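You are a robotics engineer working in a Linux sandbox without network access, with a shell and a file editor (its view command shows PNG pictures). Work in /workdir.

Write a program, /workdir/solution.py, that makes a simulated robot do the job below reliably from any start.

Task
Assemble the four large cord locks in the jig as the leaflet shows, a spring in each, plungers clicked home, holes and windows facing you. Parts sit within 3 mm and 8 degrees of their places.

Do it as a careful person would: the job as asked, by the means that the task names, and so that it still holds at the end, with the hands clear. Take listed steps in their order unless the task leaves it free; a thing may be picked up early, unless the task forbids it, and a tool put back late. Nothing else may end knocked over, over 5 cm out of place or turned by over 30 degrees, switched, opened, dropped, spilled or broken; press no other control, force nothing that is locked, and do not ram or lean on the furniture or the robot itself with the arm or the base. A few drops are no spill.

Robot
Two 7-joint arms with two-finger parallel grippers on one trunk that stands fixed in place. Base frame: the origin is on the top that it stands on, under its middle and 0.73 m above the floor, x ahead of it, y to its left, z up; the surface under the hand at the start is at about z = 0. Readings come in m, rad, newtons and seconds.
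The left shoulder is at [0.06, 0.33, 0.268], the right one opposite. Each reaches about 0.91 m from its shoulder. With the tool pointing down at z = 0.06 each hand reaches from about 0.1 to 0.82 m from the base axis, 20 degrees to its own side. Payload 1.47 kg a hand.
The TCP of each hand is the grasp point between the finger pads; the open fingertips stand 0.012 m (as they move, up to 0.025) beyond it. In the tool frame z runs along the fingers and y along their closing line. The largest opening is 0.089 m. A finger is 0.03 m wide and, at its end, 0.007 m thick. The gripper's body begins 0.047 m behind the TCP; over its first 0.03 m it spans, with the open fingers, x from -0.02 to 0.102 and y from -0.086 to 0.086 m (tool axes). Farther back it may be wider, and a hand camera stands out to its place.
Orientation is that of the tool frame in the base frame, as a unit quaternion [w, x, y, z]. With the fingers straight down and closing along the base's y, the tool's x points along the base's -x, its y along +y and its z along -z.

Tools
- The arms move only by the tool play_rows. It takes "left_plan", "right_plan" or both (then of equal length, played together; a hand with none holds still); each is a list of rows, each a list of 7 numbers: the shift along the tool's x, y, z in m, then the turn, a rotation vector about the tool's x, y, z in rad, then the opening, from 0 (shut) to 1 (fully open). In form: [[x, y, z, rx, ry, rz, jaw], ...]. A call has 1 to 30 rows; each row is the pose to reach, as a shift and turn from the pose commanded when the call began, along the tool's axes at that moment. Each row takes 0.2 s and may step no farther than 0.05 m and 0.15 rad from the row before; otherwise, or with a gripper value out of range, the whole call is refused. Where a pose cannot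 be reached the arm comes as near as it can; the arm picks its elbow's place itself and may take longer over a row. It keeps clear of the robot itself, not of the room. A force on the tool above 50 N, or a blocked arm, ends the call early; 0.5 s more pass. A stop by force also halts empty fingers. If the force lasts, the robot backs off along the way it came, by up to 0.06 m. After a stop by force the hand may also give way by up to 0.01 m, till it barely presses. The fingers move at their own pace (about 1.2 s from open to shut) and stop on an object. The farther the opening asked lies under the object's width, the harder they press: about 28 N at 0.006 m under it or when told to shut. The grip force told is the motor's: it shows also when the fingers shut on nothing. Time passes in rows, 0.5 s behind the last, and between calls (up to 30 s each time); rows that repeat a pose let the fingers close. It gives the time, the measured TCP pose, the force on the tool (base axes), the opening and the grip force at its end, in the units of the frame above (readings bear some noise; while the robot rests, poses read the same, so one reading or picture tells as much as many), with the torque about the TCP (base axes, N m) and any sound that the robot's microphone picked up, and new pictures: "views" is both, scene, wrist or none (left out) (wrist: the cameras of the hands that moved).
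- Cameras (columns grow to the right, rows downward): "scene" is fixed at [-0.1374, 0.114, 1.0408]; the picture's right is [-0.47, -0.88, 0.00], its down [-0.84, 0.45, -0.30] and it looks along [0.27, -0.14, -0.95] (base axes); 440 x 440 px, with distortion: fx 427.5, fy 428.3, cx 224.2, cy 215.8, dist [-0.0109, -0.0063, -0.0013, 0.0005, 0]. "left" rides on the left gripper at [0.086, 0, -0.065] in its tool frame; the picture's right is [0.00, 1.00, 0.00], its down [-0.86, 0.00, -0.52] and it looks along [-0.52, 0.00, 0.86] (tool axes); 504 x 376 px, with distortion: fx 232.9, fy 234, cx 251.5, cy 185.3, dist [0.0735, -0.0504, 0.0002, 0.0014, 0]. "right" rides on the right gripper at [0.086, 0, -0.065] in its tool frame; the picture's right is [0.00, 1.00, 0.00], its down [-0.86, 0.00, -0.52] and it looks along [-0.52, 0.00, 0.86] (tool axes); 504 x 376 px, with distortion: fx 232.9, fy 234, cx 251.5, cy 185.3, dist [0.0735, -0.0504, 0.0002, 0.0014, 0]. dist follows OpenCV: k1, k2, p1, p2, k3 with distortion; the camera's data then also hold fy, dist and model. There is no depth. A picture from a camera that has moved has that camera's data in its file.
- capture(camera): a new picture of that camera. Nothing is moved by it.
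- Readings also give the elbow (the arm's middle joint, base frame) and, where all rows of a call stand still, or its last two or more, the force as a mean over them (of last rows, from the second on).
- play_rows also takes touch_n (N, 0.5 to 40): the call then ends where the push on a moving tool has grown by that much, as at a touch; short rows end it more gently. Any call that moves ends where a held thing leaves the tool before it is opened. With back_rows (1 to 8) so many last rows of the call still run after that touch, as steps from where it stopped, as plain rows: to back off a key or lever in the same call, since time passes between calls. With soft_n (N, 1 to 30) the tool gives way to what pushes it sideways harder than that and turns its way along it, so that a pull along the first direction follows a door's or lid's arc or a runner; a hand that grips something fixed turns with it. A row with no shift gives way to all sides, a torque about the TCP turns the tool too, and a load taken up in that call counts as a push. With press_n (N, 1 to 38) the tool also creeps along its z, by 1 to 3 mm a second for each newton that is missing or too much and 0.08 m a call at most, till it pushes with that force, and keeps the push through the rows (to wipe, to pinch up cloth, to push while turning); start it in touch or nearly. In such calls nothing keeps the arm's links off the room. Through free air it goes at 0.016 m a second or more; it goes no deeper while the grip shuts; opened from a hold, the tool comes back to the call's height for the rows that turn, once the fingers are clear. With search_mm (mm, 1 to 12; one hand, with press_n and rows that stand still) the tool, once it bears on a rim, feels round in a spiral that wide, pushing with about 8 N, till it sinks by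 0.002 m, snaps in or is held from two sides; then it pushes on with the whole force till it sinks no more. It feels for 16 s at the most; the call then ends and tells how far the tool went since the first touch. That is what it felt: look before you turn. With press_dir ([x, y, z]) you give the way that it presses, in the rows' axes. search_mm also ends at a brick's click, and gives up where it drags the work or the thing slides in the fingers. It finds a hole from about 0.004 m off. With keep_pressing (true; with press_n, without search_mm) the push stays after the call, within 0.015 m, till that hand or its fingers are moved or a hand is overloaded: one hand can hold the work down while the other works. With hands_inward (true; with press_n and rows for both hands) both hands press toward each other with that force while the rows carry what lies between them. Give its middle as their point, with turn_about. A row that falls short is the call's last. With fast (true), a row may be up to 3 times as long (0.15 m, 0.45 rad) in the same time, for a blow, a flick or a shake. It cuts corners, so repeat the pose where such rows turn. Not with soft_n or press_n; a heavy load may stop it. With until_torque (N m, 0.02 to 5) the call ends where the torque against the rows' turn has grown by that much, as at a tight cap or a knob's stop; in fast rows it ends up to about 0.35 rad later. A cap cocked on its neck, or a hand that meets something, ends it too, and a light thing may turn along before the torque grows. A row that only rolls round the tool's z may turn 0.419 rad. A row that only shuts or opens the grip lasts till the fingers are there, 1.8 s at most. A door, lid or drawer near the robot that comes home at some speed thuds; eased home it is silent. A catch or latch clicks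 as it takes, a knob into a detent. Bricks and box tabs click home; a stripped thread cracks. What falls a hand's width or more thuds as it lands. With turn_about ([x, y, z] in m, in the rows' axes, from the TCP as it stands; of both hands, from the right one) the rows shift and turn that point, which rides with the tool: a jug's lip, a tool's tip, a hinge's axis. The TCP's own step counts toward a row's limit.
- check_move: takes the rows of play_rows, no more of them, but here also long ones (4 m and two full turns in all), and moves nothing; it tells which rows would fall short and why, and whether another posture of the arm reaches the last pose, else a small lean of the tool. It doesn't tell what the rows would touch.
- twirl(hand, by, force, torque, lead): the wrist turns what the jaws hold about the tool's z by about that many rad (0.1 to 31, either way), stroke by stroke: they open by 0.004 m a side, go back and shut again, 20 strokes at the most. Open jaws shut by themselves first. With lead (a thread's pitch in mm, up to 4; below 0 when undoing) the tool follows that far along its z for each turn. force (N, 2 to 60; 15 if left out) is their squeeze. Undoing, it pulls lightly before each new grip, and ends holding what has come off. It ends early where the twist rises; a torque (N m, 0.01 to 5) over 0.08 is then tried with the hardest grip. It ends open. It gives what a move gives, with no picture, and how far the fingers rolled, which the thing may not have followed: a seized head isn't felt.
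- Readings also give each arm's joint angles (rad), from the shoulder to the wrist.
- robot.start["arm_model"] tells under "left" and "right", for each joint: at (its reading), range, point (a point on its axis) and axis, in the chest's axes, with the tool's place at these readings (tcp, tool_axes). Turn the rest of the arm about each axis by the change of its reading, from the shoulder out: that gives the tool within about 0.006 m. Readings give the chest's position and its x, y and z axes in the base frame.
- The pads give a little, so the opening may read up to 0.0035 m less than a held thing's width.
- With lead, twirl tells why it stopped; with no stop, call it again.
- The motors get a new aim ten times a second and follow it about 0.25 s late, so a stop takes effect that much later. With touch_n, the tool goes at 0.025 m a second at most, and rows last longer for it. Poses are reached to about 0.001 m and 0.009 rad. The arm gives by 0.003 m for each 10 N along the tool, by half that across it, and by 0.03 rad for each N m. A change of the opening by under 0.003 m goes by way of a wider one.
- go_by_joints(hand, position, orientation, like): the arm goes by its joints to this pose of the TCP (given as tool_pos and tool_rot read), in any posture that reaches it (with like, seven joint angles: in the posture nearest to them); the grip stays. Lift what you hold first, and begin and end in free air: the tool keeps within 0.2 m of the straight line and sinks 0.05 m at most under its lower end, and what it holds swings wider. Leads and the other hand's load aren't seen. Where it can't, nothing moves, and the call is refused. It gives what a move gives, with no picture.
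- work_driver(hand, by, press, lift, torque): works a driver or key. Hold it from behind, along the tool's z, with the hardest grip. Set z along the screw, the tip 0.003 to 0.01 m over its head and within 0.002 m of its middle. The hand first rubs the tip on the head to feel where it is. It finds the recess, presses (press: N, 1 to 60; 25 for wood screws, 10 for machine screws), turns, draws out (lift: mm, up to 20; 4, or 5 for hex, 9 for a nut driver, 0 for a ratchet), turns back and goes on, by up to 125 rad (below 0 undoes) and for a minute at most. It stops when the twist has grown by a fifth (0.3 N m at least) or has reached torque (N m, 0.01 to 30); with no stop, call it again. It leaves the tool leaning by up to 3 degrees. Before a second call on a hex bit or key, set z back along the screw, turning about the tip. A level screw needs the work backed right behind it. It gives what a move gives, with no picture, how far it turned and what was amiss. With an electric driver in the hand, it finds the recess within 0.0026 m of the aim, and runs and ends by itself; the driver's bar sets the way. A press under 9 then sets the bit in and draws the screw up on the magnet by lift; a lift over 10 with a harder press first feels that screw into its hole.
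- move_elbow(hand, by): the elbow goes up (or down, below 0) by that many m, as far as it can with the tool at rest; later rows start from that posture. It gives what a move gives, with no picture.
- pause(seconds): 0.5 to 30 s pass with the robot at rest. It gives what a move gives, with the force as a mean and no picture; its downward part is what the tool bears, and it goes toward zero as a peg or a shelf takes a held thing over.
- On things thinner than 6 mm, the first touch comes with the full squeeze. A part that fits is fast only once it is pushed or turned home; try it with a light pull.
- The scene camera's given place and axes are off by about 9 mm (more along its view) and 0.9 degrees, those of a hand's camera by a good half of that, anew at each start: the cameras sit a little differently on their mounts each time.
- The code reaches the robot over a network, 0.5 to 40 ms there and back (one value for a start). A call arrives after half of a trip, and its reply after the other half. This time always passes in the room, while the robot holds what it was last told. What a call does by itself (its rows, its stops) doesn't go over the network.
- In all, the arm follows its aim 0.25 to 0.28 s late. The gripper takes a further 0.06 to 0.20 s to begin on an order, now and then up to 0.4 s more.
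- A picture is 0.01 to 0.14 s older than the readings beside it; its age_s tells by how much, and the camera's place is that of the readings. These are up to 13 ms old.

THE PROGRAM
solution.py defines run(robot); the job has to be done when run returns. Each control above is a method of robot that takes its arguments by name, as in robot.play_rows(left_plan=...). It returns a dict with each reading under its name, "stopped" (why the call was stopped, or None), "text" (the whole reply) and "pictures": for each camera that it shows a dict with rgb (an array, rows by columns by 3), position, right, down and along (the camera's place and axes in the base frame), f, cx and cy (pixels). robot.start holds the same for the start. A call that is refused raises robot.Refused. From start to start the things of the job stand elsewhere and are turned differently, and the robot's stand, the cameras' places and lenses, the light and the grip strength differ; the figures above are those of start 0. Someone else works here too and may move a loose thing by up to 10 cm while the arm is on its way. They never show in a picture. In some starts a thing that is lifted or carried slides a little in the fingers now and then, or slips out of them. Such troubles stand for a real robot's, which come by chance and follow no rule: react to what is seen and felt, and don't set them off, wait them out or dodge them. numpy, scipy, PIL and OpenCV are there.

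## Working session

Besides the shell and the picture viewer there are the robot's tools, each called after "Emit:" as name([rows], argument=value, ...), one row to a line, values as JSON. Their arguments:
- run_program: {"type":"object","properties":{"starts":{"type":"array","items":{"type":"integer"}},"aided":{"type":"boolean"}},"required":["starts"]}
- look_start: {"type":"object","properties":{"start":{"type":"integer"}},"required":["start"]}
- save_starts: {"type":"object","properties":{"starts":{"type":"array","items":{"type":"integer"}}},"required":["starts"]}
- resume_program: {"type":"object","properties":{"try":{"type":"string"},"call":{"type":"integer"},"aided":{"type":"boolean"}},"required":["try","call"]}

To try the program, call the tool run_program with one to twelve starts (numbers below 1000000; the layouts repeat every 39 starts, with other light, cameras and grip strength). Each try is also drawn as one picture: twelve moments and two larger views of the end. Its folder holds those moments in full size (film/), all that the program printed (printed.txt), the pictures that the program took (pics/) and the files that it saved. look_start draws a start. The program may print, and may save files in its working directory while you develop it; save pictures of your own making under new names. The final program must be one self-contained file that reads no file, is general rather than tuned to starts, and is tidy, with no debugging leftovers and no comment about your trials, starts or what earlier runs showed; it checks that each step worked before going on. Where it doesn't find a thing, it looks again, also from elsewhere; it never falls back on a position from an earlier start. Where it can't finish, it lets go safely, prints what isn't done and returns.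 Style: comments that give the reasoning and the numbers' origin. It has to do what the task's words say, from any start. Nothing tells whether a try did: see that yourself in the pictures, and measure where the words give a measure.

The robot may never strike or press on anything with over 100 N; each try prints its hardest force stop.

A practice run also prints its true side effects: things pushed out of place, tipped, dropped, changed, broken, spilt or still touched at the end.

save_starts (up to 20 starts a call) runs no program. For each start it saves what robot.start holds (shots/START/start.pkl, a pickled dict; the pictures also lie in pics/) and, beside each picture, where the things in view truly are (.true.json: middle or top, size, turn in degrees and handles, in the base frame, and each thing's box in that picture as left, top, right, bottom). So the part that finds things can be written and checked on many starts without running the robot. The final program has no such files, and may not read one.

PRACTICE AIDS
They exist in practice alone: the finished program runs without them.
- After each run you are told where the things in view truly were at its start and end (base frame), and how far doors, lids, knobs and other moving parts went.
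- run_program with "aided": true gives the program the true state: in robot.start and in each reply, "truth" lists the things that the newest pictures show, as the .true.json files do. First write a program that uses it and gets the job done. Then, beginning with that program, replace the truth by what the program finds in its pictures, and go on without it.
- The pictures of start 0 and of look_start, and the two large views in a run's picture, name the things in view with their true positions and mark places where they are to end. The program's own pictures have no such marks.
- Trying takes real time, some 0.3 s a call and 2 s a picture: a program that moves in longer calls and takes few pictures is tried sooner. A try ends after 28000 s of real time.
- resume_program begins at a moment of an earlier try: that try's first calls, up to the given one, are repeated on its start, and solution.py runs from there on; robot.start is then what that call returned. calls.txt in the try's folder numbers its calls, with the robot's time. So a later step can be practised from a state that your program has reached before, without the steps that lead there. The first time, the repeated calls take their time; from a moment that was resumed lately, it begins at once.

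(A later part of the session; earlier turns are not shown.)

Emit:
run_program(starts=[154,193,210,234,235,236,238,242,245,246,259,271], aided=true)

```text
start 154: the program ran to its end; ended at 941 s after 395 calls; force stops 0; side effects: none; picture: runs/037_start154/film.png
truly, at the start (base frame, m): large lock shell middle [0.316, 0.362, 0.011], turned -113.0 degrees; lock spring middle [0.228, 0.225, 0.007], turned -150.0 degrees; large lock shell middle [0.3, 0.241, 0.011], turned 140.0 degrees; lock spring middle [0.232, -0.003, 0.007], turned 22.0 degrees; large lock shell middle [0.119, 0.066, 0.011], turned 60.0 degrees; lock spring middle [0.3, 0.034, 0.007], turned -46.0 degrees; large lock shell middle [0.214, 0.151, 0.011], turned -82.0 degrees; lock spring middle [0.339, -0.14, 0.007], turned 142.0 degrees; large lock plunger middle [0.168, -0.079, 0.01], turned -173.0 degrees; large lock plunger middle [0.266, -0.266, 0.01], turned -93.0 degrees; large lock plunger middle [0.405, 0.045, 0.01], turned -164.0 degrees; large lock plunger middle [0.192, 0.11, 0.01], turned -56.0 degrees; stock carton middle [0.585, 0.353, 0.147], turned -85.0 degrees; stock carton middle [0.585, 0.347, 0.105], turned -89.0 degrees; stock carton middle [0.585, 0.353, 0.063], turned -93.0 degrees; stock carton middle [0.585, 0.347, 0.021], turned -88.0 degrees
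truly, at the end (base frame, m): large lock shell middle [0.265, 0.046, 0.026], turned -88.0 degrees; large lock shell middle [0.265, -0.005, 0.026], turned 90.0 degrees; lock spring middle [0.266, 0.046, 0.024], turned 156.0 degrees; large lock shell middle [0.264, 0.144, 0.026], turned 90.0 degrees; large lock shell middle [0.265, 0.095, 0.026], turned 87.0 degrees; large lock plunger middle [0.265, 0.046, 0.037], turned -91.0 degrees; large lock plunger middle [0.265, -0.005, 0.037], turned 90.0 degrees; large lock plunger middle [0.264, 0.144, 0.037], turned 90.0 degrees; large lock plunger middle [0.265, 0.095, 0.037], turned 89.0 degrees; buckle leaflet middle [0.554, -0.63, 0.133], turned -90.0 degrees; stock carton middle [0.585, 0.353, 0.147], turned -85.0 degrees; black buckle body middle [0.294, -0.392, 0.007], turned -82.0 degrees; stock carton middle [0.585, 0.347, 0.105], turned -89.0 degrees; red buckle body middle [0.203, -0.392, 0.006], turned -80.0 degrees; stock carton middle [0.585, 0.353, 0.063], turned -93.0 degrees
Setback: the beige shell is not as it was.
The spring in shell 3 leans; rocking the shell.
Setback: the plunger has turned in the fingers.
All four locks are assembled.

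start 193: the program ran to its end; ended at 1033 s after 427 calls; force stops 0; side effects: none; picture: runs/037_start193/film.png
truly, at the start (base frame, m): large lock shell middle [0.316, 0.362, 0.011], turned -113.0 degrees; lock spring middle [0.228, 0.225, 0.007], turned -150.0 degrees; large lock shell middle [0.3, 0.241, 0.011], turned 140.0 degrees; lock spring middle [0.232, -0.003, 0.007], turned 22.0 degrees; large lock shell middle [0.119, 0.066, 0.011], turned 60.0 degrees; lock spring middle [0.3, 0.034, 0.007], turned -46.0 degrees; large lock shell middle [0.214, 0.151, 0.011], turned -82.0 degrees; lock spring middle [0.339, -0.14, 0.007], turned 142.0 degrees; large lock plunger middle [0.168, -0.079, 0.01], turned -173.0 degrees; large lock plunger middle [0.265, -0.266, 0.01], turned -93.0 degrees; large lock plunger middle [0.405, 0.044, 0.01], turned -164.0 degrees; large lock plunger middle [0.192, 0.11, 0.01], turned -56.0 degrees; cord lock leaflet middle [0.539, 0.065, 0.133], turned -90.0 degrees; stock carton middle [0.585, 0.353, 0.147], turned -85.0 degrees; cord spool middle [0.575, -0.2, 0.038], turned -160.0 degrees; stock carton middle [0.585, 0.347, 0.105], turned -89.0 degrees
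truly, at the end (base frame, m): large lock shell middle [0.265, 0.046, 0.026], turned -90.0 degrees; large lock shell middle [0.265, -0.005, 0.026], turned 94.0 degrees; large lock shell middle [0.264, 0.145, 0.026], turned 90.0 degrees; large lock shell middle [0.266, 0.095, 0.026], turned -90.0 degrees; lock spring middle [0.264, 0.046, 0.024], turned -165.0 degrees; large lock plunger middle [0.265, 0.046, 0.037], turned 89.0 degrees; large lock plunger middle [0.265, -0.005, 0.037], turned 89.0 degrees; large lock plunger middle [0.264, 0.145, 0.037], turned -90.0 degrees; large lock plunger middle [0.266, 0.095, 0.037], turned -90.0 degrees; buckle leaflet middle [0.554, -0.63, 0.133], turned -90.0 degrees; blue buckle body middle [0.376, -0.393, 0.006], turned -84.0 degrees; stock carton middle [0.585, 0.353, 0.147], turned -85.0 degrees; black buckle body middle [0.294, -0.392, 0.007], turned -82.0 degrees; stock carton middle [0.585, 0.347, 0.105], turned -89.0 degrees; red buckle body middle [0.203, -0.392, 0.006], turned -80.0 degrees; cord spool middle [0.555, -0.355, 0.038], turned -52.0 degrees
Setback: the steel spring is not as it was.
The spring in shell 1 leans; rocking the shell.
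The spring in shell 2 leans; rocking the shell.
The spring in shell 4 leans; rocking the shell.
All four locks are assembled.

start 210: the program ran to its end; ended at 947 s after 398 calls; force stops 0; side effects: none; picture: runs/037_start210/film.png
truly, at the start (base frame, m): large lock shell middle [0.18, 0.403, 0.011], turned 119.0 degrees; lock spring middle [0.2, 0.149, 0.007], turned 53.0 degrees; large lock shell middle [0.206, 0.315, 0.011], turned -121.0 degrees; large lock shell middle [0.088, 0.413, 0.011], turned 140.0 degrees; large lock shell middle [0.365, 0.576, 0.011], turned -40.0 degrees; lock spring middle [0.229, 0.08, 0.007], turned 68.0 degrees; large lock plunger middle [0.317, 0.327, 0.01], turned 112.0 degrees; large lock plunger middle [0.282, 0.152, 0.01], turned -114.0 degrees; large lock plunger middle [0.356, 0.506, 0.01], turned -73.0 degrees; large lock plunger middle [0.182, 0.256, 0.01], turned 26.0 degrees; cord spool middle [0.555, -0.055, 0.038], turned -52.0 degrees; cord spool middle [0.575, 0.1, 0.038], turned -160.0 degrees; cord spool middle [0.615, 0.02, 0.038], turned -104.0 degrees; blue buckle body middle [0.376, -0.093, 0.006], turned -84.0 degrees; yellow buckle body middle [0.294, -0.02, 0.006], turned -104.0 degrees; black buckle body middle [0.294, -0.092, 0.007], turned -82.0 degrees
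truly, at the end (base frame, m): large lock shell middle [0.264, 0.444, 0.026], turned 89.0 degrees; lock spring middle [0.264, 0.345, 0.024], turned 36.0 degrees; large lock shell middle [0.263, 0.394, 0.027], turned 90.0 degrees; large lock shell middle [0.264, 0.345, 0.026], turned 90.0 degrees; large lock shell middle [0.263, 0.295, 0.026], turned -90.0 degrees; large lock plunger middle [0.264, 0.444, 0.037], turned 90.0 degrees; large lock plunger middle [0.263, 0.394, 0.037], turned 89.0 degrees; large lock plunger middle [0.264, 0.345, 0.037], turned 90.0 degrees; large lock plunger middle [0.263, 0.295, 0.037], turned -90.0 degrees; stock carton middle [0.585, 0.653, 0.147], turned -85.0 degrees; stock carton middle [0.585, 0.647, 0.105], turned -89.0 degrees; stock carton middle [0.585, 0.653, 0.063], turned -93.0 degrees; stock carton middle [0.585, 0.647, 0.021], turned -88.0 degrees; cord lock leaflet middle [0.522, 0.371, 0.133], turned -90.0 degrees; spring block middle [0.36, 0.37, 0.006], turned -90.0 degrees; buckle leaflet middle [0.554, -0.33, 0.133], turned -90.0 degrees
All four locks are assembled.

start 234: the program ran to its end; ended at 927 s after 422 calls; force stops 0; side effects: none; picture: runs/037_start234/film.png
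truly, at the start (base frame, m): large lock shell middle [0.104, 0.074, 0.011], turned 163.0 degrees; large lock shell middle [0.387, 0.218, 0.011], turned 64.0 degrees; large lock shell middle [0.123, 0.195, 0.011], turned 102.0 degrees; large lock shell middle [0.215, 0.179, 0.011], turned -106.0 degrees; large lock plunger middle [0.351, -0.046, 0.01], turned 6.0 degrees; large lock plunger middle [0.128, -0.235, 0.01], turned -15.0 degrees; large lock plunger middle [0.222, 0.06, 0.01], turned -4.0 degrees; large lock plunger middle [0.467, -0.182, 0.01], turned 71.0 degrees; stock carton middle [0.585, 0.353, 0.147], turned -85.0 degrees; cord lock leaflet middle [0.55, 0.067, 0.133], turned -88.0 degrees; stock carton middle [0.585, 0.347, 0.105], turned -89.0 degrees; stock carton middle [0.585, 0.353, 0.063], turned -93.0 degrees; cord spool middle [0.575, -0.2, 0.038], turned -160.0 degrees; stock carton middle [0.585, 0.347, 0.021], turned -88.0 degrees; spring block middle [0.36, 0.07, 0.006], turned -90.0 degrees; cord spool middle [0.615, -0.28, 0.038], turned -104.0 degrees
truly, at the end (base frame, m): large lock shell middle [0.264, 0.146, 0.026], turned 94.0 degrees; large lock shell middle [0.265, -0.004, 0.026], turned -91.0 degrees; large lock shell middle [0.265, 0.045, 0.026], turned 93.0 degrees; lock spring middle [0.265, 0.045, 0.024], turned 48.0 degrees; large lock shell middle [0.266, 0.095, 0.026], turned -89.0 degrees; large lock plunger middle [0.265, 0.045, 0.037], turned -90.0 degrees; large lock plunger middle [0.265, -0.004, 0.037], turned -90.0 degrees; large lock plunger middle [0.264, 0.146, 0.037], turned -91.0 degrees; large lock plunger middle [0.266, 0.095, 0.037], turned 90.0 degrees; buckle leaflet middle [0.554, -0.63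, 0.133], turned -90.0 degrees; stock carton middle [0.585, 0.353, 0.147], turned -85.0 degrees; blue buckle body middle [0.376, -0.393, 0.006], turned -84.0 degrees; black buckle body middle [0.294, -0.392, 0.007], turned -82.0 degrees; stock carton middle [0.585, 0.347, 0.105], turned -89.0 degrees; red buckle body middle [0.203, -0.392, 0.006], turned -80.0 degrees; cord spool middle [0.555, -0.355, 0.038], turned -52.0 degrees
The beige shell in nest 4 is turned by -5 degrees; turning it back.
The spring in shell 3 leans; rocking the shell.
All four locks are assembled.

start 235: the program ran to its end; ended at 875 s after 372 calls; force stops 0; side effects: none; picture: runs/037_start235/film.png
truly, at the start (base frame, m): large lock shell middle [0.4, 0.385, 0.011], turned -37.0 degrees; large lock shell middle [0.138, 0.266, 0.011], turned 134.0 degrees; lock spring middle [0.27, 0.054, 0.007], turned 63.0 degrees; large lock shell middle [0.227, 0.271, 0.011], turned 9.0 degrees; lock spring middle [0.269, 0.14, 0.007], turned -62.0 degrees; large lock shell middle [0.216, 0.368, 0.011], turned -91.0 degrees; large lock plunger middle [0.229, -0.071, 0.01], turned 175.0 degrees; large lock plunger middle [0.252, 0.197, 0.01], turned -63.0 degrees; large lock plunger middle [0.471, 0.115, 0.01], turned 41.0 degrees; large lock plunger middle [0.366, -0.182, 0.01], turned -4.0 degrees; stock carton middle [0.635, 0.403, 0.147], turned -85.0 degrees; spring block middle [0.41, 0.12, 0.006], turned -90.0 degrees; cord lock leaflet middle [0.598, 0.123, 0.133], turned -90.0 degrees; stock carton middle [0.635, 0.397, 0.105], turned -89.0 degrees; stock carton middle [0.635, 0.403, 0.063], turned -93.0 degrees; stock carton middle [0.635, 0.397,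 0.021], turned -88.0 degrees
truly, at the end (base frame, m): large lock shell middle [0.314, 0.095, 0.026], turned -90.0 degrees; lock spring middle [0.314, 0.095, 0.024], turned 18.0 degrees; large lock shell middle [0.314, 0.146, 0.026], turned 91.0 degrees; large lock shell middle [0.316, 0.194, 0.026], turned -88.0 degrees; large lock shell middle [0.315, 0.046, 0.026], turned -92.0 degrees; large lock plunger middle [0.314, 0.095, 0.037], turned 89.0 degrees; large lock plunger middle [0.314, 0.146, 0.037], turned -91.0 degrees; large lock plunger middle [0.316, 0.194, 0.037], turned 90.0 degrees; large lock plunger middle [0.315, 0.046, 0.037], turned 91.0 degrees; buckle leaflet middle [0.604, -0.58, 0.133], turned -90.0 degrees; stock carton middle [0.635, 0.403, 0.147], turned -85.0 degrees; stock carton middle [0.635, 0.397, 0.105], turned -89.0 degrees; black buckle body middle [0.344, -0.342, 0.007], turned -82.0 degrees; stock carton middle [0.635, 0.403, 0.063], turned -93.0 degrees; red buckle body middle [0.253, -0.342, 0.006], turned -80.0 degrees
The spring in shell 1 leans; rocking the shell.
All four locks are assembled.

start 236: the program ran to its end; ended at 815 s after 348 calls; force stops 0; side effects: none; picture: runs/037_start236/film.png
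truly, at the start (base frame, m): large lock shell middle [0.293, 0.426, 0.011], turned -126.0 degrees; lock spring middle [0.381, 0.028, 0.007], turned -29.0 degrees; large lock shell middle [0.175, 0.318, 0.011], turned 93.0 degrees; lock spring middle [0.275, 0.033, 0.007], turned -46.0 degrees; large lock shell middle [0.269, 0.079, 0.011], turned -98.0 degrees; lock spring middle [0.419, 0.288, 0.007], turned -13.0 degrees; large lock shell middle [0.159, 0.199, 0.011], turned -155.0 degrees; lock spring middle [0.259, -0.035, 0.007], turned -127.0 degrees; large lock plunger middle [0.443, -0.03, 0.01], turned -43.0 degrees; large lock plunger middle [0.275, -0.004, 0.01], turned -163.0 degrees; large lock plunger middle [0.355, 0.16, 0.01], turned 65.0 degrees; large lock plunger middle [0.226, 0.003, 0.01], turned 58.0 degrees; cord lock leaflet middle [0.604, 0.12, 0.133], turned -90.0 degrees; stock carton middle [0.635, 0.403, 0.147], turned -85.0 degrees; spring block middle [0.41, 0.12, 0.006], turned -90.0 degrees; stock carton middle [0.635, 0.397, 0.105], turned -89.0 degrees
truly, at the end (base frame, m): large lock shell middle [0.314, 0.096, 0.026], turned -91.0 degrees; large lock shell middle [0.315, 0.044, 0.026], turned 90.0 degrees; large lock shell middle [0.315, 0.195, 0.026], turned -89.0 degrees; large lock shell middle [0.314, 0.146, 0.026], turned -91.0 degrees; lock spring middle [0.314, 0.096, 0.024], turned -29.0 degrees; large lock plunger middle [0.314, 0.095, 0.037], turned -90.0 degrees; large lock plunger middle [0.314, 0.146, 0.037], turned 90.0 degrees; large lock plunger middle [0.315, 0.195, 0.037], turned 90.0 degrees; large lock plunger middle [0.315, 0.044, 0.037], turned 90.0 degrees; buckle leaflet middle [0.604, -0.58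, 0.133], turned -90.0 degrees; stock carton middle [0.635, 0.403, 0.147], turned -85.0 degrees; stock carton middle [0.635, 0.397, 0.105], turned -89.0 degrees; black buckle body middle [0.344, -0.342, 0.007], turned -82.0 degrees; stock carton middle [0.635, 0.403, 0.063], turned -93.0 degrees; red buckle body middle [0.253, -0.342, 0.006], turned -80.0 degrees
Setback: the plunger does not enter shell 1.
All four locks are assembled.

start 238: the program ran to its end; ended at 868 s after 365 calls; force stops 0; side effects: none; picture: runs/037_start238/film.png
truly, at the start (base frame, m): large lock shell middle [0.243, 0.474, 0.011], turned -110.0 degrees; lock spring middle [0.394, 0.324, 0.007], turned 102.0 degrees; large lock shell middle [0.171, 0.541, 0.011], turned -162.0 degrees; large lock shell middle [0.324, 0.73, 0.011], turned 45.0 degrees; lock spring middle [0.413, 0.262, 0.007], turned 62.0 degrees; large lock shell middle [0.408, 0.6, 0.011], turned -129.0 degrees; large lock plunger middle [0.444, 0.291, 0.01], turned -61.0 degrees; large lock plunger middle [0.455, 0.478, 0.01], turned 69.0 degrees; large lock plunger middle [0.352, 0.116, 0.01], turned -160.0 degrees; large lock plunger middle [0.162, 0.314, 0.01], turned 120.0 degrees; cord spool middle [0.605, -0.005, 0.038], turned -52.0 degrees; blue buckle body middle [0.426, -0.043, 0.006], turned -84.0 degrees; cord spool middle [0.665, 0.07, 0.038], turned -104.0 degrees; cord spool middle [0.625, 0.15, 0.038], turned -160.0 degrees; yellow buckle body middle [0.344, 0.03, 0.006], turned -104.0 degrees; black buckle body middle [0.344, -0.042, 0.007], turned -82.0 degrees
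truly, at the end (base frame, m): large lock shell middle [0.316, 0.495, 0.026], turned -90.0 degrees; large lock shell middle [0.315, 0.443, 0.026], turned 92.0 degrees; lock spring middle [0.316, 0.394, 0.024], turned 133.0 degrees; large lock shell middle [0.316, 0.394, 0.026], turned -92.0 degrees; large lock shell middle [0.315, 0.344, 0.026], turned -91.0 degrees; large lock plunger middle [0.316, 0.495, 0.037], turned -89.0 degrees; large lock plunger middle [0.315, 0.443, 0.037], turned -90.0 degrees; large lock plunger middle [0.316, 0.394, 0.037], turned -91.0 degrees; large lock plunger middle [0.315, 0.344, 0.037], turned -91.0 degrees; stock carton middle [0.635, 0.703, 0.147], turned -85.0 degrees; stock carton middle [0.635, 0.697, 0.105], turned -89.0 degrees; buckle leaflet middle [0.604, -0.28, 0.133], turned -90.0 degrees; stock carton middle [0.635, 0.703, 0.063], turned -93.0 degrees; cord lock leaflet middle [0.592, 0.416, 0.133], turned -91.0 degrees; stock carton middle [0.635, 0.697, 0.021], turned -88.0 degrees
Setback: the black shell slipped out of the fingers.
The shell in nest 1 does not sit right; taking it out again.
All four locks are assembled.

start 242: the program ran to its end; ended at 738 s after 324 calls; force stops 0; side effects: none; picture: runs/037_start242/film.png
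truly, at the start (base frame, m): large lock shell middle [0.197, -0.013, 0.011], turned 58.0 degrees; lock spring middle [0.302, 0.116, 0.007], turned -43.0 degrees; large lock shell middle [0.189, 0.174, 0.011], turned -60.0 degrees; lock spring middle [0.387, 0.341, 0.007], turned -152.0 degrees; large lock shell middle [0.349, 0.196, 0.011], turned -18.0 degrees; lock spring middle [0.301, 0.266, 0.007], turned -45.0 degrees; large lock shell middle [0.17, 0.234, 0.011], turned -88.0 degrees; lock spring middle [0.279, -0.163, 0.007], turned -90.0 degrees; large lock plunger middle [0.315, -0.152, 0.01], turned -45.0 degrees; large lock plunger middle [0.096, -0.048, 0.01], turned -132.0 degrees; large lock plunger middle [0.217, 0.123, 0.01], turned -34.0 degrees; large lock plunger middle [0.139, -0.22, 0.01], turned 104.0 degrees; stock carton middle [0.585, 0.353, 0.147], turned -85.0 degrees; stock carton middle [0.585, 0.347, 0.105], turned -89.0 degrees; cord lock leaflet middle [0.551, 0.074, 0.133], turned -90.0 degrees; stock carton middle [0.585, 0.353, 0.063], turned -93.0 degrees
truly, at the end (base frame, m): large lock shell middle [0.265, 0.146, 0.026], turned 90.0 degrees; large lock shell middle [0.265, 0.096, 0.026], turned -91.0 degrees; large lock shell middle [0.265, 0.046, 0.026], turned 89.0 degrees; large lock shell middle [0.266, -0.005, 0.026], turned 89.0 degrees; lock spring middle [0.266, 0.046, 0.024], turned -153.0 degrees; large lock plunger middle [0.265, 0.046, 0.037], turned -89.0 degrees; large lock plunger middle [0.265, 0.096, 0.037], turned -90.0 degrees; large lock plunger middle [0.265, 0.146, 0.037], turned -90.0 degrees; large lock plunger middle [0.266, -0.005, 0.037], turned 91.0 degrees; buckle leaflet middle [0.554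, -0.63, 0.133], turned -90.0 degrees; stock carton middle [0.585, 0.353, 0.147], turned -85.0 degrees; black buckle body middle [0.294, -0.392, 0.007], turned -82.0 degrees; stock carton middle [0.585, 0.347, 0.105], turned -89.0 degrees; red buckle body middle [0.203, -0.392, 0.006], turned -80.0 degrees; stock carton middle [0.585, 0.353, 0.063], turned -93.0 degrees; cord spool middle [0.555, -0.355, 0.038], turned -52.0 degrees
All four locks are assembled.

start 245: the program ran to its end; ended at 798 s after 335 calls; force stops 0; side effects: none; picture: runs/037_start245/film.png
truly, at the start (base frame, m): large lock shell middle [0.199, 0.034, 0.011], turned 26.0 degrees; lock spring middle [0.396, 0.053, 0.007], turned -76.0 degrees; large lock shell middle [0.133, -0.011, 0.011], turned -14.0 degrees; lock spring middle [0.282, 0.222, 0.007], turned 172.0 degrees; large lock shell middle [0.05, 0.226, 0.011], turned 60.0 degrees; lock spring middle [0.417, -0.042, 0.007], turned -121.0 degrees; large lock shell middle [0.404, 0.258, 0.011], turned -83.0 degrees; lock spring middle [0.341, 0.175, 0.007], turned -129.0 degrees; large lock plunger middle [0.214, -0.255, 0.01], turned -63.0 degrees; large lock plunger middle [0.22, -0.099, 0.01], turned -19.0 degrees; large lock plunger middle [0.154, -0.156, 0.01], turned -42.0 degrees; large lock plunger middle [0.306, -0.051, 0.01], turned 91.0 degrees; stock carton middle [0.585, 0.353, 0.147], turned -85.0 degrees; stock carton middle [0.585, 0.347, 0.105], turned -89.0 degrees; cord lock leaflet middle [0.554, 0.07, 0.133], turned -90.0 degrees; spring block middle [0.36, 0.07, 0.006], turned -90.0 degrees
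truly, at the end (base frame, m): large lock shell middle [0.266, 0.145, 0.026], turned 90.0 degrees; large lock shell middle [0.265, 0.096, 0.026], turned -89.0 degrees; lock spring middle [0.264, 0.045, 0.024], turned 42.0 degrees; large lock shell middle [0.264, 0.045, 0.026], turned 89.0 degrees; large lock shell middle [0.264, -0.005, 0.026], turned 89.0 degrees; large lock plunger middle [0.264, 0.045, 0.037], turned -91.0 degrees; large lock plunger middle [0.264, -0.005, 0.037], turned -91.0 degrees; buckle leaflet middle [0.554, -0.63, 0.133], turned -90.0 degrees; stock carton middle [0.585, 0.353, 0.147], turned -85.0 degrees; blue buckle body middle [0.376, -0.393, 0.006], turned -84.0 degrees; black buckle body middle [0.294, -0.392, 0.007], turned -82.0 degrees; stock carton middle [0.585, 0.347, 0.105], turned -89.0 degrees; red buckle body middle [0.203, -0.392, 0.006], turned -80.0 degrees; cord spool middle [0.555, -0.355, 0.038], turned -52.0 degrees; stock carton middle [0.585, 0.353, 0.063], turned -93.0 degrees
The spring in shell 3 leans; rocking the shell.
All four locks are assembled.

start 246: the program ran to its end; ended at 872 s after 358 calls; force stops 0; side effects: none; picture: runs/037_start246/film.png
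truly, at the start (base frame, m): large lock shell middle [0.131, 0.058, 0.011], turned -163.0 degrees; lock spring middle [0.272, 0.233, 0.007], turned -70.0 degrees; large lock shell middle [0.065, 0.216, 0.011], turned -19.0 degrees; lock spring middle [0.298, 0.209, 0.007], turned 170.0 degrees; large lock shell middle [0.08, 0.133, 0.011], turned -88.0 degrees; large lock shell middle [0.416, 0.208, 0.011], turned 119.0 degrees; lock spring middle [0.308, 0.164, 0.007], turned 51.0 degrees; large lock plunger middle [0.226, 0.148, 0.01], turned 3.0 degrees; large lock plunger middle [0.172, 0.002, 0.01], turned -93.0 degrees; large lock plunger middle [0.423, 0.003, 0.01], turned 152.0 degrees; large lock plunger middle [0.306, -0.011, 0.01], turned 23.0 degrees; stock carton middle [0.585, 0.353, 0.147], turned -85.0 degrees; cord lock leaflet middle [0.561, 0.073, 0.133], turned -90.0 degrees; stock carton middle [0.585, 0.347, 0.105], turned -89.0 degrees; stock carton middle [0.585, 0.353, 0.063], turned -93.0 degrees; stock carton middle [0.585, 0.347, 0.021], turned -88.0 degrees
truly, at the end (base frame, m): large lock shell middle [0.265, 0.145, 0.026], turned -91.0 degrees; lock spring middle [0.265, 0.046, 0.024], turned -157.0 degrees; large lock shell middle [0.266, -0.004, 0.026], turned 89.0 degrees; large lock shell middle [0.265, 0.046, 0.026], turned -88.0 degrees; large lock shell middle [0.266, 0.096, 0.026], turned -91.0 degrees; large lock plunger middle [0.265, 0.145, 0.037], turned 90.0 degrees; large lock plunger middle [0.266, 0.096, 0.037], turned 90.0 degrees; large lock plunger middle [0.265, 0.046, 0.037], turned -90.0 degrees; large lock plunger middle [0.266, -0.004, 0.037], turned 89.0 degrees; buckle leaflet middle [0.554, -0.63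, 0.133], turned -90.0 degrees; blue buckle body middle [0.376, -0.393, 0.006], turned -84.0 degrees; stock carton middle [0.585, 0.353, 0.147], turned -85.0 degrees; black buckle body middle [0.294, -0.392, 0.007], turned -82.0 degrees; stock carton middle [0.585, 0.347, 0.105], turned -89.0 degrees; red buckle body middle [0.203, -0.392, 0.006], turned -80.0 degrees; stock carton middle [0.585, 0.353, 0.063], turned -93.0 degrees
All four locks are assembled.

start 259: the program ran to its end; ended at 917 s after 406 calls; force stops 0; side effects: none; picture: runs/037_start259/film.png
truly, at the start (base frame, m): large lock shell middle [0.215, 0.434, 0.011], turned 32.0 degrees; large lock shell middle [0.318, 0.541, 0.011], turned -54.0 degrees; lock spring middle [0.233, 0.314, 0.007], turned -23.0 degrees; large lock shell middle [0.127, 0.712, 0.011], turned 128.0 degrees; lock spring middle [0.321, 0.364, 0.007], turned -136.0 degrees; large lock shell middle [0.288, 0.642, 0.011], turned 163.0 degrees; lock spring middle [0.291, 0.233, 0.007], turned -105.0 degrees; large lock plunger middle [0.338, 0.314, 0.01], turned 179.0 degrees; large lock plunger middle [0.285, 0.108, 0.01], turned 0.0 degrees; large lock plunger middle [0.14, 0.543, 0.01], turned -30.0 degrees; large lock plunger middle [0.233, 0.179, 0.01], turned 64.0 degrees; cord spool middle [0.555, -0.005, 0.038], turned -52.0 degrees; cord spool middle [0.615, 0.07, 0.038], turned -104.0 degrees; cord spool middle [0.575, 0.15, 0.038], turned -160.0 degrees; blue buckle body middle [0.376, -0.043, 0.006], turned -84.0 degrees; yellow buckle body middle [0.294, 0.03, 0.006], turned -104.0 degrees
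truly, at the end (base frame, m): large lock shell middle [0.264, 0.495, 0.026], turned -90.0 degrees; large lock shell middle [0.265, 0.443, 0.026], turned -89.0 degrees; large lock shell middle [0.264, 0.395, 0.026], turned 90.0 degrees; large lock shell middle [0.265, 0.344, 0.026], turned 90.0 degrees; large lock plunger middle [0.264, 0.495, 0.037], turned -90.0 degrees; large lock plunger middle [0.265, 0.344, 0.037], turned -90.0 degrees; large lock plunger middle [0.264, 0.395, 0.037], turned 90.0 degrees; large lock plunger middle [0.265, 0.443, 0.037], turned 89.0 degrees; stock carton middle [0.585, 0.703, 0.147], turned -85.0 degrees; stock carton middle [0.585, 0.697, 0.105], turned -89.0 degrees; buckle leaflet middle [0.554, -0.28, 0.133], turned -90.0 degrees; stock carton middle [0.585, 0.703, 0.063], turned -93.0 degrees; cord lock leaflet middle [0.547, 0.427, 0.133], turned -91.0 degrees; spring block middle [0.36, 0.42, 0.006], turned -90.0 degrees; stock carton middle [0.585, 0.697, 0.021], turned -88.0 degrees
The spring in shell 3 leans; rocking the shell.
All four locks are assembled.

start 271: the program ran to its end; ended at 746 s after 308 calls; force stops 0; side effects: none; picture: runs/037_start271/film.png
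truly, at the start (base frame, m): large lock shell middle [0.316, 0.362, 0.011], turned -113.0 degrees; lock spring middle [0.228, 0.225, 0.007], turned -150.0 degrees; large lock shell middle [0.3, 0.241, 0.011], turned 140.0 degrees; lock spring middle [0.232, -0.003, 0.007], turned 22.0 degrees; lock spring middle [0.3, 0.034, 0.007], turned -46.0 degrees; large lock shell middle [0.214, 0.151, 0.011], turned -82.0 degrees; lock spring middle [0.339, -0.14, 0.007], turned 142.0 degrees; large lock plunger middle [0.265, -0.266, 0.01], turned -93.0 degrees; large lock plunger middle [0.405, 0.044, 0.01], turned -164.0 degrees; large lock plunger middle [0.192, 0.11, 0.01], turned -56.0 degrees; cord lock leaflet middle [0.539, 0.065, 0.133], turned -90.0 degrees; cord spool middle [0.575, -0.2, 0.038], turned -160.0 degrees; stock carton middle [0.585, 0.353, 0.147], turned -85.0 degrees; stock carton middle [0.585, 0.347, 0.105], turned -89.0 degrees; cord spool middle [0.615, -0.28, 0.038], turned -104.0 degrees; stock carton middle [0.585, 0.353, 0.063], turned -93.0 degrees
truly, at the end (base frame, m): large lock shell middle [0.265, 0.045, 0.026], turned -90.0 degrees; lock spring middle [0.265, 0.046, 0.024], turned -43.0 degrees; large lock shell middle [0.264, -0.005, 0.026], turned 90.0 degrees; large lock shell middle [0.266, 0.145, 0.026], turned 90.0 degrees; large lock shell middle [0.265, 0.095, 0.026], turned -94.0 degrees; large lock plunger middle [0.265, 0.045, 0.037], turned 90.0 degrees; large lock plunger middle [0.264, -0.005, 0.037], turned 89.0 degrees; large lock plunger middle [0.266, 0.145, 0.037], turned 90.0 degrees; large lock plunger middle [0.265, 0.095, 0.037], turned 89.0 degrees; buckle leaflet middle [0.554, -0.63, 0.133], turned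 -90.0 degrees; blue buckle body middle [0.376, -0.393, 0.006], turned -84.0 degrees; stock carton middle [0.585, 0.353, 0.147], turned -85.0 degrees; black buckle body middle [0.294, -0.392, 0.007], turned -82.0 degrees; stock carton middle [0.585, 0.347, 0.105], turned -89.0 degrees; red buckle body middle [0.203, -0.392, 0.006], turned -80.0 degrees; cord spool middle [0.555, -0.355, 0.038], turned -52.0 degrees
Setback: the steel spring is not as it was.
All four locks are assembled.
```

View /workdir/runs/037_start245/film.png

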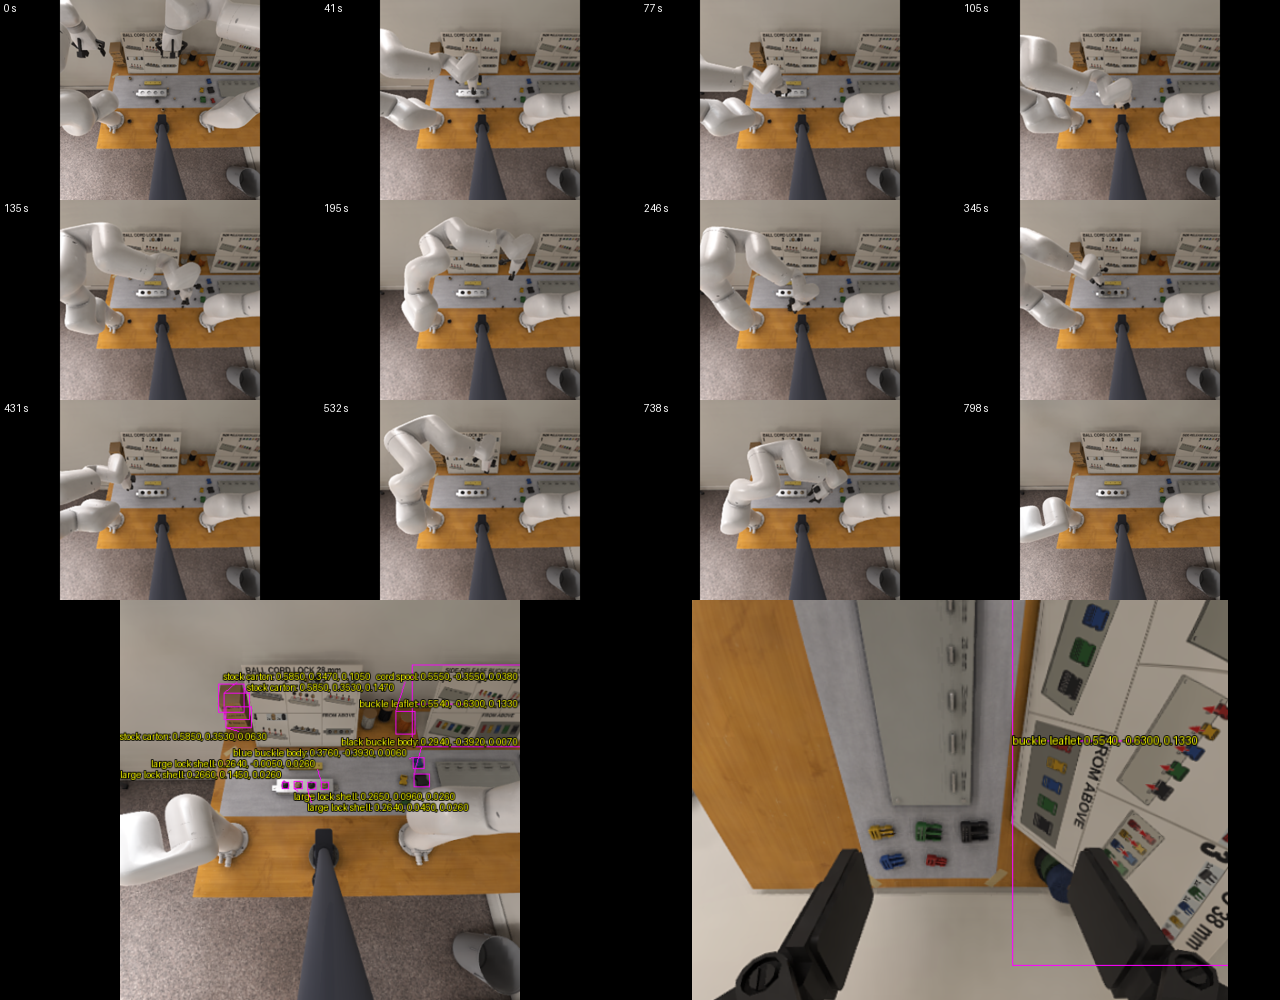

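```bash
cd /workdir && ls runs/037_start245 runs/037_start245/film && grep -h "plunger [1-4] " runs/037_start245/trace.txt | head; cp -r src old/c10; python ev.py 037_start236 230 310 | cut -c1-700; python ev.py 037_start154 280 395 | cut -c1-700
```

```text
runs/037_start245:
calls.txt
film
film.png
log_00.pkl
log_01.pkl
log_02.pkl
log_03.pkl
pics
poses.pkl
printed.txt
solution.py
trace.txt

runs/037_start245/film:
00_0s.png
01_41s.png
02_77s.png
03_105s.png
04_135s.png
05_195s.png
06_246s.png
07_345s.png
08_431s.png
09_532s.png
10_738s.png
11_798s.png
      plunger 1 1.25
      plunger 2 0.5
      plunger 3 1.0
      plunger 4 0.5
233:Setback: the plunger does not enter shell 1.
 238:DOWN(l407,240,36,-179,0)
 c blpl(388.3,239.5)b8.6 c blpl(387.5,240.3)b14.6 c c blpl(388.4,239.6)b8.9 c c blpl(388.4,239.5)b10.9 blpl(388.,239.5)b11.7 256:GRIP(l388,239,37,180,0 o 0.0143 g 11.1) 'snap' 263:DO(l316,194,64,-168,0)
 c bepl(273.9,-3.8)b6.8 c bepl(274.7,-3.4)b10.8 c bepl(275.6,-2.4)b9.1 c c bepl(275.4,-3.8)b8.5 c c bepl(275.,-4.)b5.0 bepl(275.3,-3.6)b7.3 282:GRIP(l274,-4,37,-110,-0 o 0.014 g 11.4) 'snap' 289:DO(l314,146,64,144,-0)
 c c blpl(442.7,-28.)b13.2 c blpl(443.9,-28.9)b11.4 c c blpl(443.1,-29.2)b6.7 c blpl(443.,-29.3)b8.8 blpl(442.6,-29.2)b8.7 308:GRIP(l442,-30,37,-121,-0 o 0.014 g 11.8)
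'snap' 283:DO(l266,144,64,-168,-0)
 c bepl(192.2,111.)b7.1 c bepl(192.9,110.5)b10.2 c c bepl(193.3,111.7)b10.2 c c bepl(193.5,111.)b9.1 bepl(192.9,111.4)b7.7 301:GRIP(l193,110,37,24,-0 o 0.014 g 10.9) 'snap' 309:DO(l265,95,64,168,-0)
 c blpl(168.3,-78.9)b6.1 c blpl(169.2,-77.7)b12.2 c blpl(168.3,-78.1)b12.6 c c blpl(169.1,-78.6)b7.9 c c blpl(169.3,-78.9)b8.9 c blpl(169.,-78.8)b9.6 blpl(168.9,-78.7)b10.0 331:GRIP(l168,-79,37,86,-0 o 0.0139 g 11.6) 'snap' 338:DO(l264,46,64,169,0)
 c bepl(265.7,-265.6)b9.1 c bepl(265.9,-265.8)b9.7 c bepl(267.3,-266.1)b8.1 c bepl(265.9,-265.)b7.3 c bepl(267.,-265.8)b9.4 X bepl(266.4,-265.6)b9.2 358:GRIP(l265,-267,38,167,0 o 0.0138 g 11.4) 362:Setback: the plunger has turned in the fingers.
 367:DOWN(l186,-30,36,158,-0)
 c bepl(186.1,-29.5)b9.5 c bepl(186.4,-30.7)b11.0 c c bepl(186.7,-29.7)b6.4 c bepl(186.2,-30.3)b8.1 bepl(187.4,-30.2)b8.9 381:GRIP(l189,-32,37,-23,0 o 0.0141 g 11.5) 'snap' 389:DO(l262,-4,63,168,-0)
 P P
```

```bash
cd /workdir && grep -B1 -h "^      plunger [1-4] " runs/037_start245/trace.txt | cut -c1-200; echo; grep -n "does not enter" -B14 runs/037_start236/trace.txt | cut -c1-260
```

```text
     #74 shell [0.266, 0.145, 0.026] y-90 t0; spring [0.266, 0.145, 0.024] y-82 t0; plunger [0.266, 0.145, 0.037] y-90 t0 
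      plunger 1 1.25
--
     #81 shell [0.265, 0.096, 0.026] y-89 t0; plunger [0.265, 0.096, 0.037] y-90 t0 
      plunger 2 0.5
--
     #88 spring [0.264, 0.045, 0.024] y42 t0; shell [0.264, 0.045, 0.026] y89 t0; plunger [0.264, 0.045, 0.037] y89 t0 
      plunger 3 1.0
--
     #97 shell [0.264, -0.005, 0.026] y89 t0; plunger [0.264, -0.005, 0.037] y89 t0 
      plunger 4 0.5

285-     #65 plunger [0.355, 0.16, 0.01] y65 t0 
286-       add seen black plunger [355.5 160.8   9.5] b6.9 -> black plunger [355.7 160.7   9.5] b50.0 y66.2 hs0.75 es4.80
287-224 [864+4.4] do/attempt/take_turn/fetch/pick/grip/hover t523 l 18 [374.9 159.5  77.4] [106.3  -0.1] o 0.0226 g 0.0 F [-0.4, -0.4, -0.2] 
288-225 [868+5.3] do/attempt/take_turn/fetch/pick/grip/hover t527 l 18 [365.8 156.1  54.4] [168.2  -0. ] o 0.0226 g 0.1 F [-0.1, 0.2, 0.5] 
289-     #66 plunger [0.355, 0.16, 0.01] y65 t0 
290-       add seen black plunger [354.8 160.4   9.5] b6.9 -> black plunger [355.5 160.6   9.5] b50.0 y67.1 hs0.94 es5.90
291-226 [874+2.5] do/attempt/take_turn/fetch/pick/grip/feel_for/straight t529 l 4 [367.6 156.7  35.9] [168.2  -0. ] o 0.0226 g 0.1 F [0.0, 0.1, 0.2] 
292-227 [877+1.9] do/attempt/take_turn/fetch/pick/grip/edge_in/straight t530 l 1 [365.9 157.1  36.1] [168.2  -0. ] o 0.0226 g 0.0 F [-0.6, -0.6, 0.4] 
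293-228 [879+2.1] do/attempt/take_turn/fetch/pick/grip/set_jaw t532 l 1 [365.9 157.1  36.1] [168.2  -0. ] o 0.0141 g 11.6 F [-0.2, -0.6, -0.8] 
294-229 [881+3.6] do/attempt/take_turn/fetch/pick/lift t534 l 7 [366.  157.6  91.8] [168.2  -0. ] o 0.0141 g 11.5 F [0.3, 0.3, -0.7] 
295-231 [885+7.6] do/attempt/take_turn/put_plunger/bring_over t538 l 19 [324.5 196.4  75.7] [-169.2    0.1] o 0.0141 g 11.3 F [0.2, 0.3, 0.1] 
296-     #67 spring [0.315, 0.196, 0.024] y-42 t0 tool[-9.6 -1.2 51.7]; shell [0.315, 0.196, 0.026] y-89 t0 tool[-9.6 -1.2 49.7]; plunger [0.312, 0.194, 0.049] y88 t1 tool[-13.    0.4  26.8] held[-11.1   0.   26.6]
297-232 [893+2.4] do/attempt/take_turn/put_plunger/feel_for/straight t539 l 2 [325.  196.1  72.7] [-169.2    0.1] o 0.0141 g 11.6 F [0.3, 0.8, 0.4] {'stopped': 'stopped in row 2 (left hand): the force on the tool changed by as much as was asked; the c'}
298-233 [895+2.3] do/attempt/take_turn/put_plunger/feel_for/straight t540 l 1 [325.5 196.5  71.9] [-169.2    0.1] o 0.0141 g 11.3 F [-0.1, 0.8, -0.7] {'stopped': 'stopped in row 1 (left hand): the force on the tool changed by as much as was asked; the c'}
299:Setback: the plunger does not enter shell 1.
```

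```bash
cd /workdir && for s in 154 193 271; do grep -n "not as it was" -B7 runs/037_start$s/trace.txt | cut -c1-230; echo; done; grep -h "SPRING\|peak MB" runs/037*/trace.txt
```

```text
105-82 [332+6.1] do/attempt/take_turn/fetch/find/study/go_close t201 l 21 [268.1 241.7  56.7] [-180.    37.9] o 0.0584 g 0.0 F [0.3, 0.0, -0.4] 
106-     #25 shell [0.3, 0.241, 0.011] y-40 t0 
107-       update_map blpl7 bepl-4 blpl2 bepl-4 bepl14 stsp6 bepl5 stsp9 stsp4 stsp-0 stsp-3 besh11 stsp11 blpl0
108-       add seen beige shell [300.6 242.1  11. ] b3.2 -> beige shell [299.8 242.1  11. ] b50.0 y-37.7 hs0.79 es0.00
109-84 [342+6.2] do/attempt/take_turn/fetch/pick/grip/hover t208 l 24 [298.6 242.2  55. ] [-128.     0.1] o 0.0364 g 0.1 F [0.3, 0.4, -0.4] 
110-     #26  
111-       add NOT SEEN
112:Setback: the beige shell is not as it was.

115-89 [352+5.5] do/attempt/take_turn/fetch/find/study/go_close t218 l 22 [236.3  -9.4 106.8] [88.9 29.8] o 0.0374 g 0.0 F [-0.1, 0.1, -0.6] 
116-     #28 spring [0.232, -0.003, 0.007] y22 t0 
117-       add seen steel spring [231.8  -4.2   7. ] b4.5 -> steel spring [232.2  -4.2   7. ] b50.0 hs0.00 es0.00
118-90 [358+1.7] do/attempt/take_turn/fetch/pick/grip/hover/raise_elbow move_elbow  [[0.1483, 0.2283, 0.5314], [0.0291, -0.3585, 0.5613]] t: 219.8 left_tool_pos: [0.2364, -0.0094, 0.1067] left_tool_rot: [0.184, -0.677, 0.69, 0.181
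119-92 [361+5.0] do/attempt/take_turn/fetch/pick/grip/hover t225 l 23 [214.4  -2.8  56.9] [0.5 6. ] o 0.0144 g 0.1 F [-0.4, 0.4, 0.8] 
120-     #29 spring [0.232, -0.003, 0.007] y22 t0 
121-       add NOT SEEN
122:Setback: the steel spring is not as it was.

166-125 [519+3.0] do/attempt/take_turn/fetch/move_into_open/survey/look_somewhere_new/raise_elbow move_elbow  [[0.1328, 0.1943, 0.5235], [0.0482, -0.3404, 0.5647]] t: 305.5 left_tool_pos: [0.2058, -0.1952, 0.1388] left_tool_rot: [
167-127 [522+5.5] do/attempt/take_turn/fetch/move_into_open/survey/look_somewhere_new t310 l 20 [371.1 257.  139.7] [77.   0.1] o 0.089 g 0.0 F [0.3, -0.5, 0.4] 
168-     #42  
169-       update_map blpl14 bepl15 stsp5 stsp-3 blpl1 stsp8 stsp-3 stsp-4 blpl16 bepl11 stsp14 stsp10
170-129 [532+7.5] do/attempt/take_turn/fetch/move_into_open/pick/grip/hover t318 l 24 [310.5  31.2  55.7] [179.4   0.1] o 0.024 g 0.0 F [-0.2, 0.2, 0.0] 
171-     #43 spring [0.3, 0.034, 0.007] y-46 t0 
172-       add seen steel spring [300.4  33.6   7. ] b0.9 -> steel spring [300.5  33.4   7. ] b50.0 hs0.00 es0.00
173:Setback: the steel spring is not as it was.

   peak MB 344
   peak MB 347
   peak MB 482
   peak MB 454
   peak MB 362
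   peak MB 364
   peak MB 463
   peak MB 361
   peak MB 352
   peak MB 469
   peak MB 352
   peak MB 352
```

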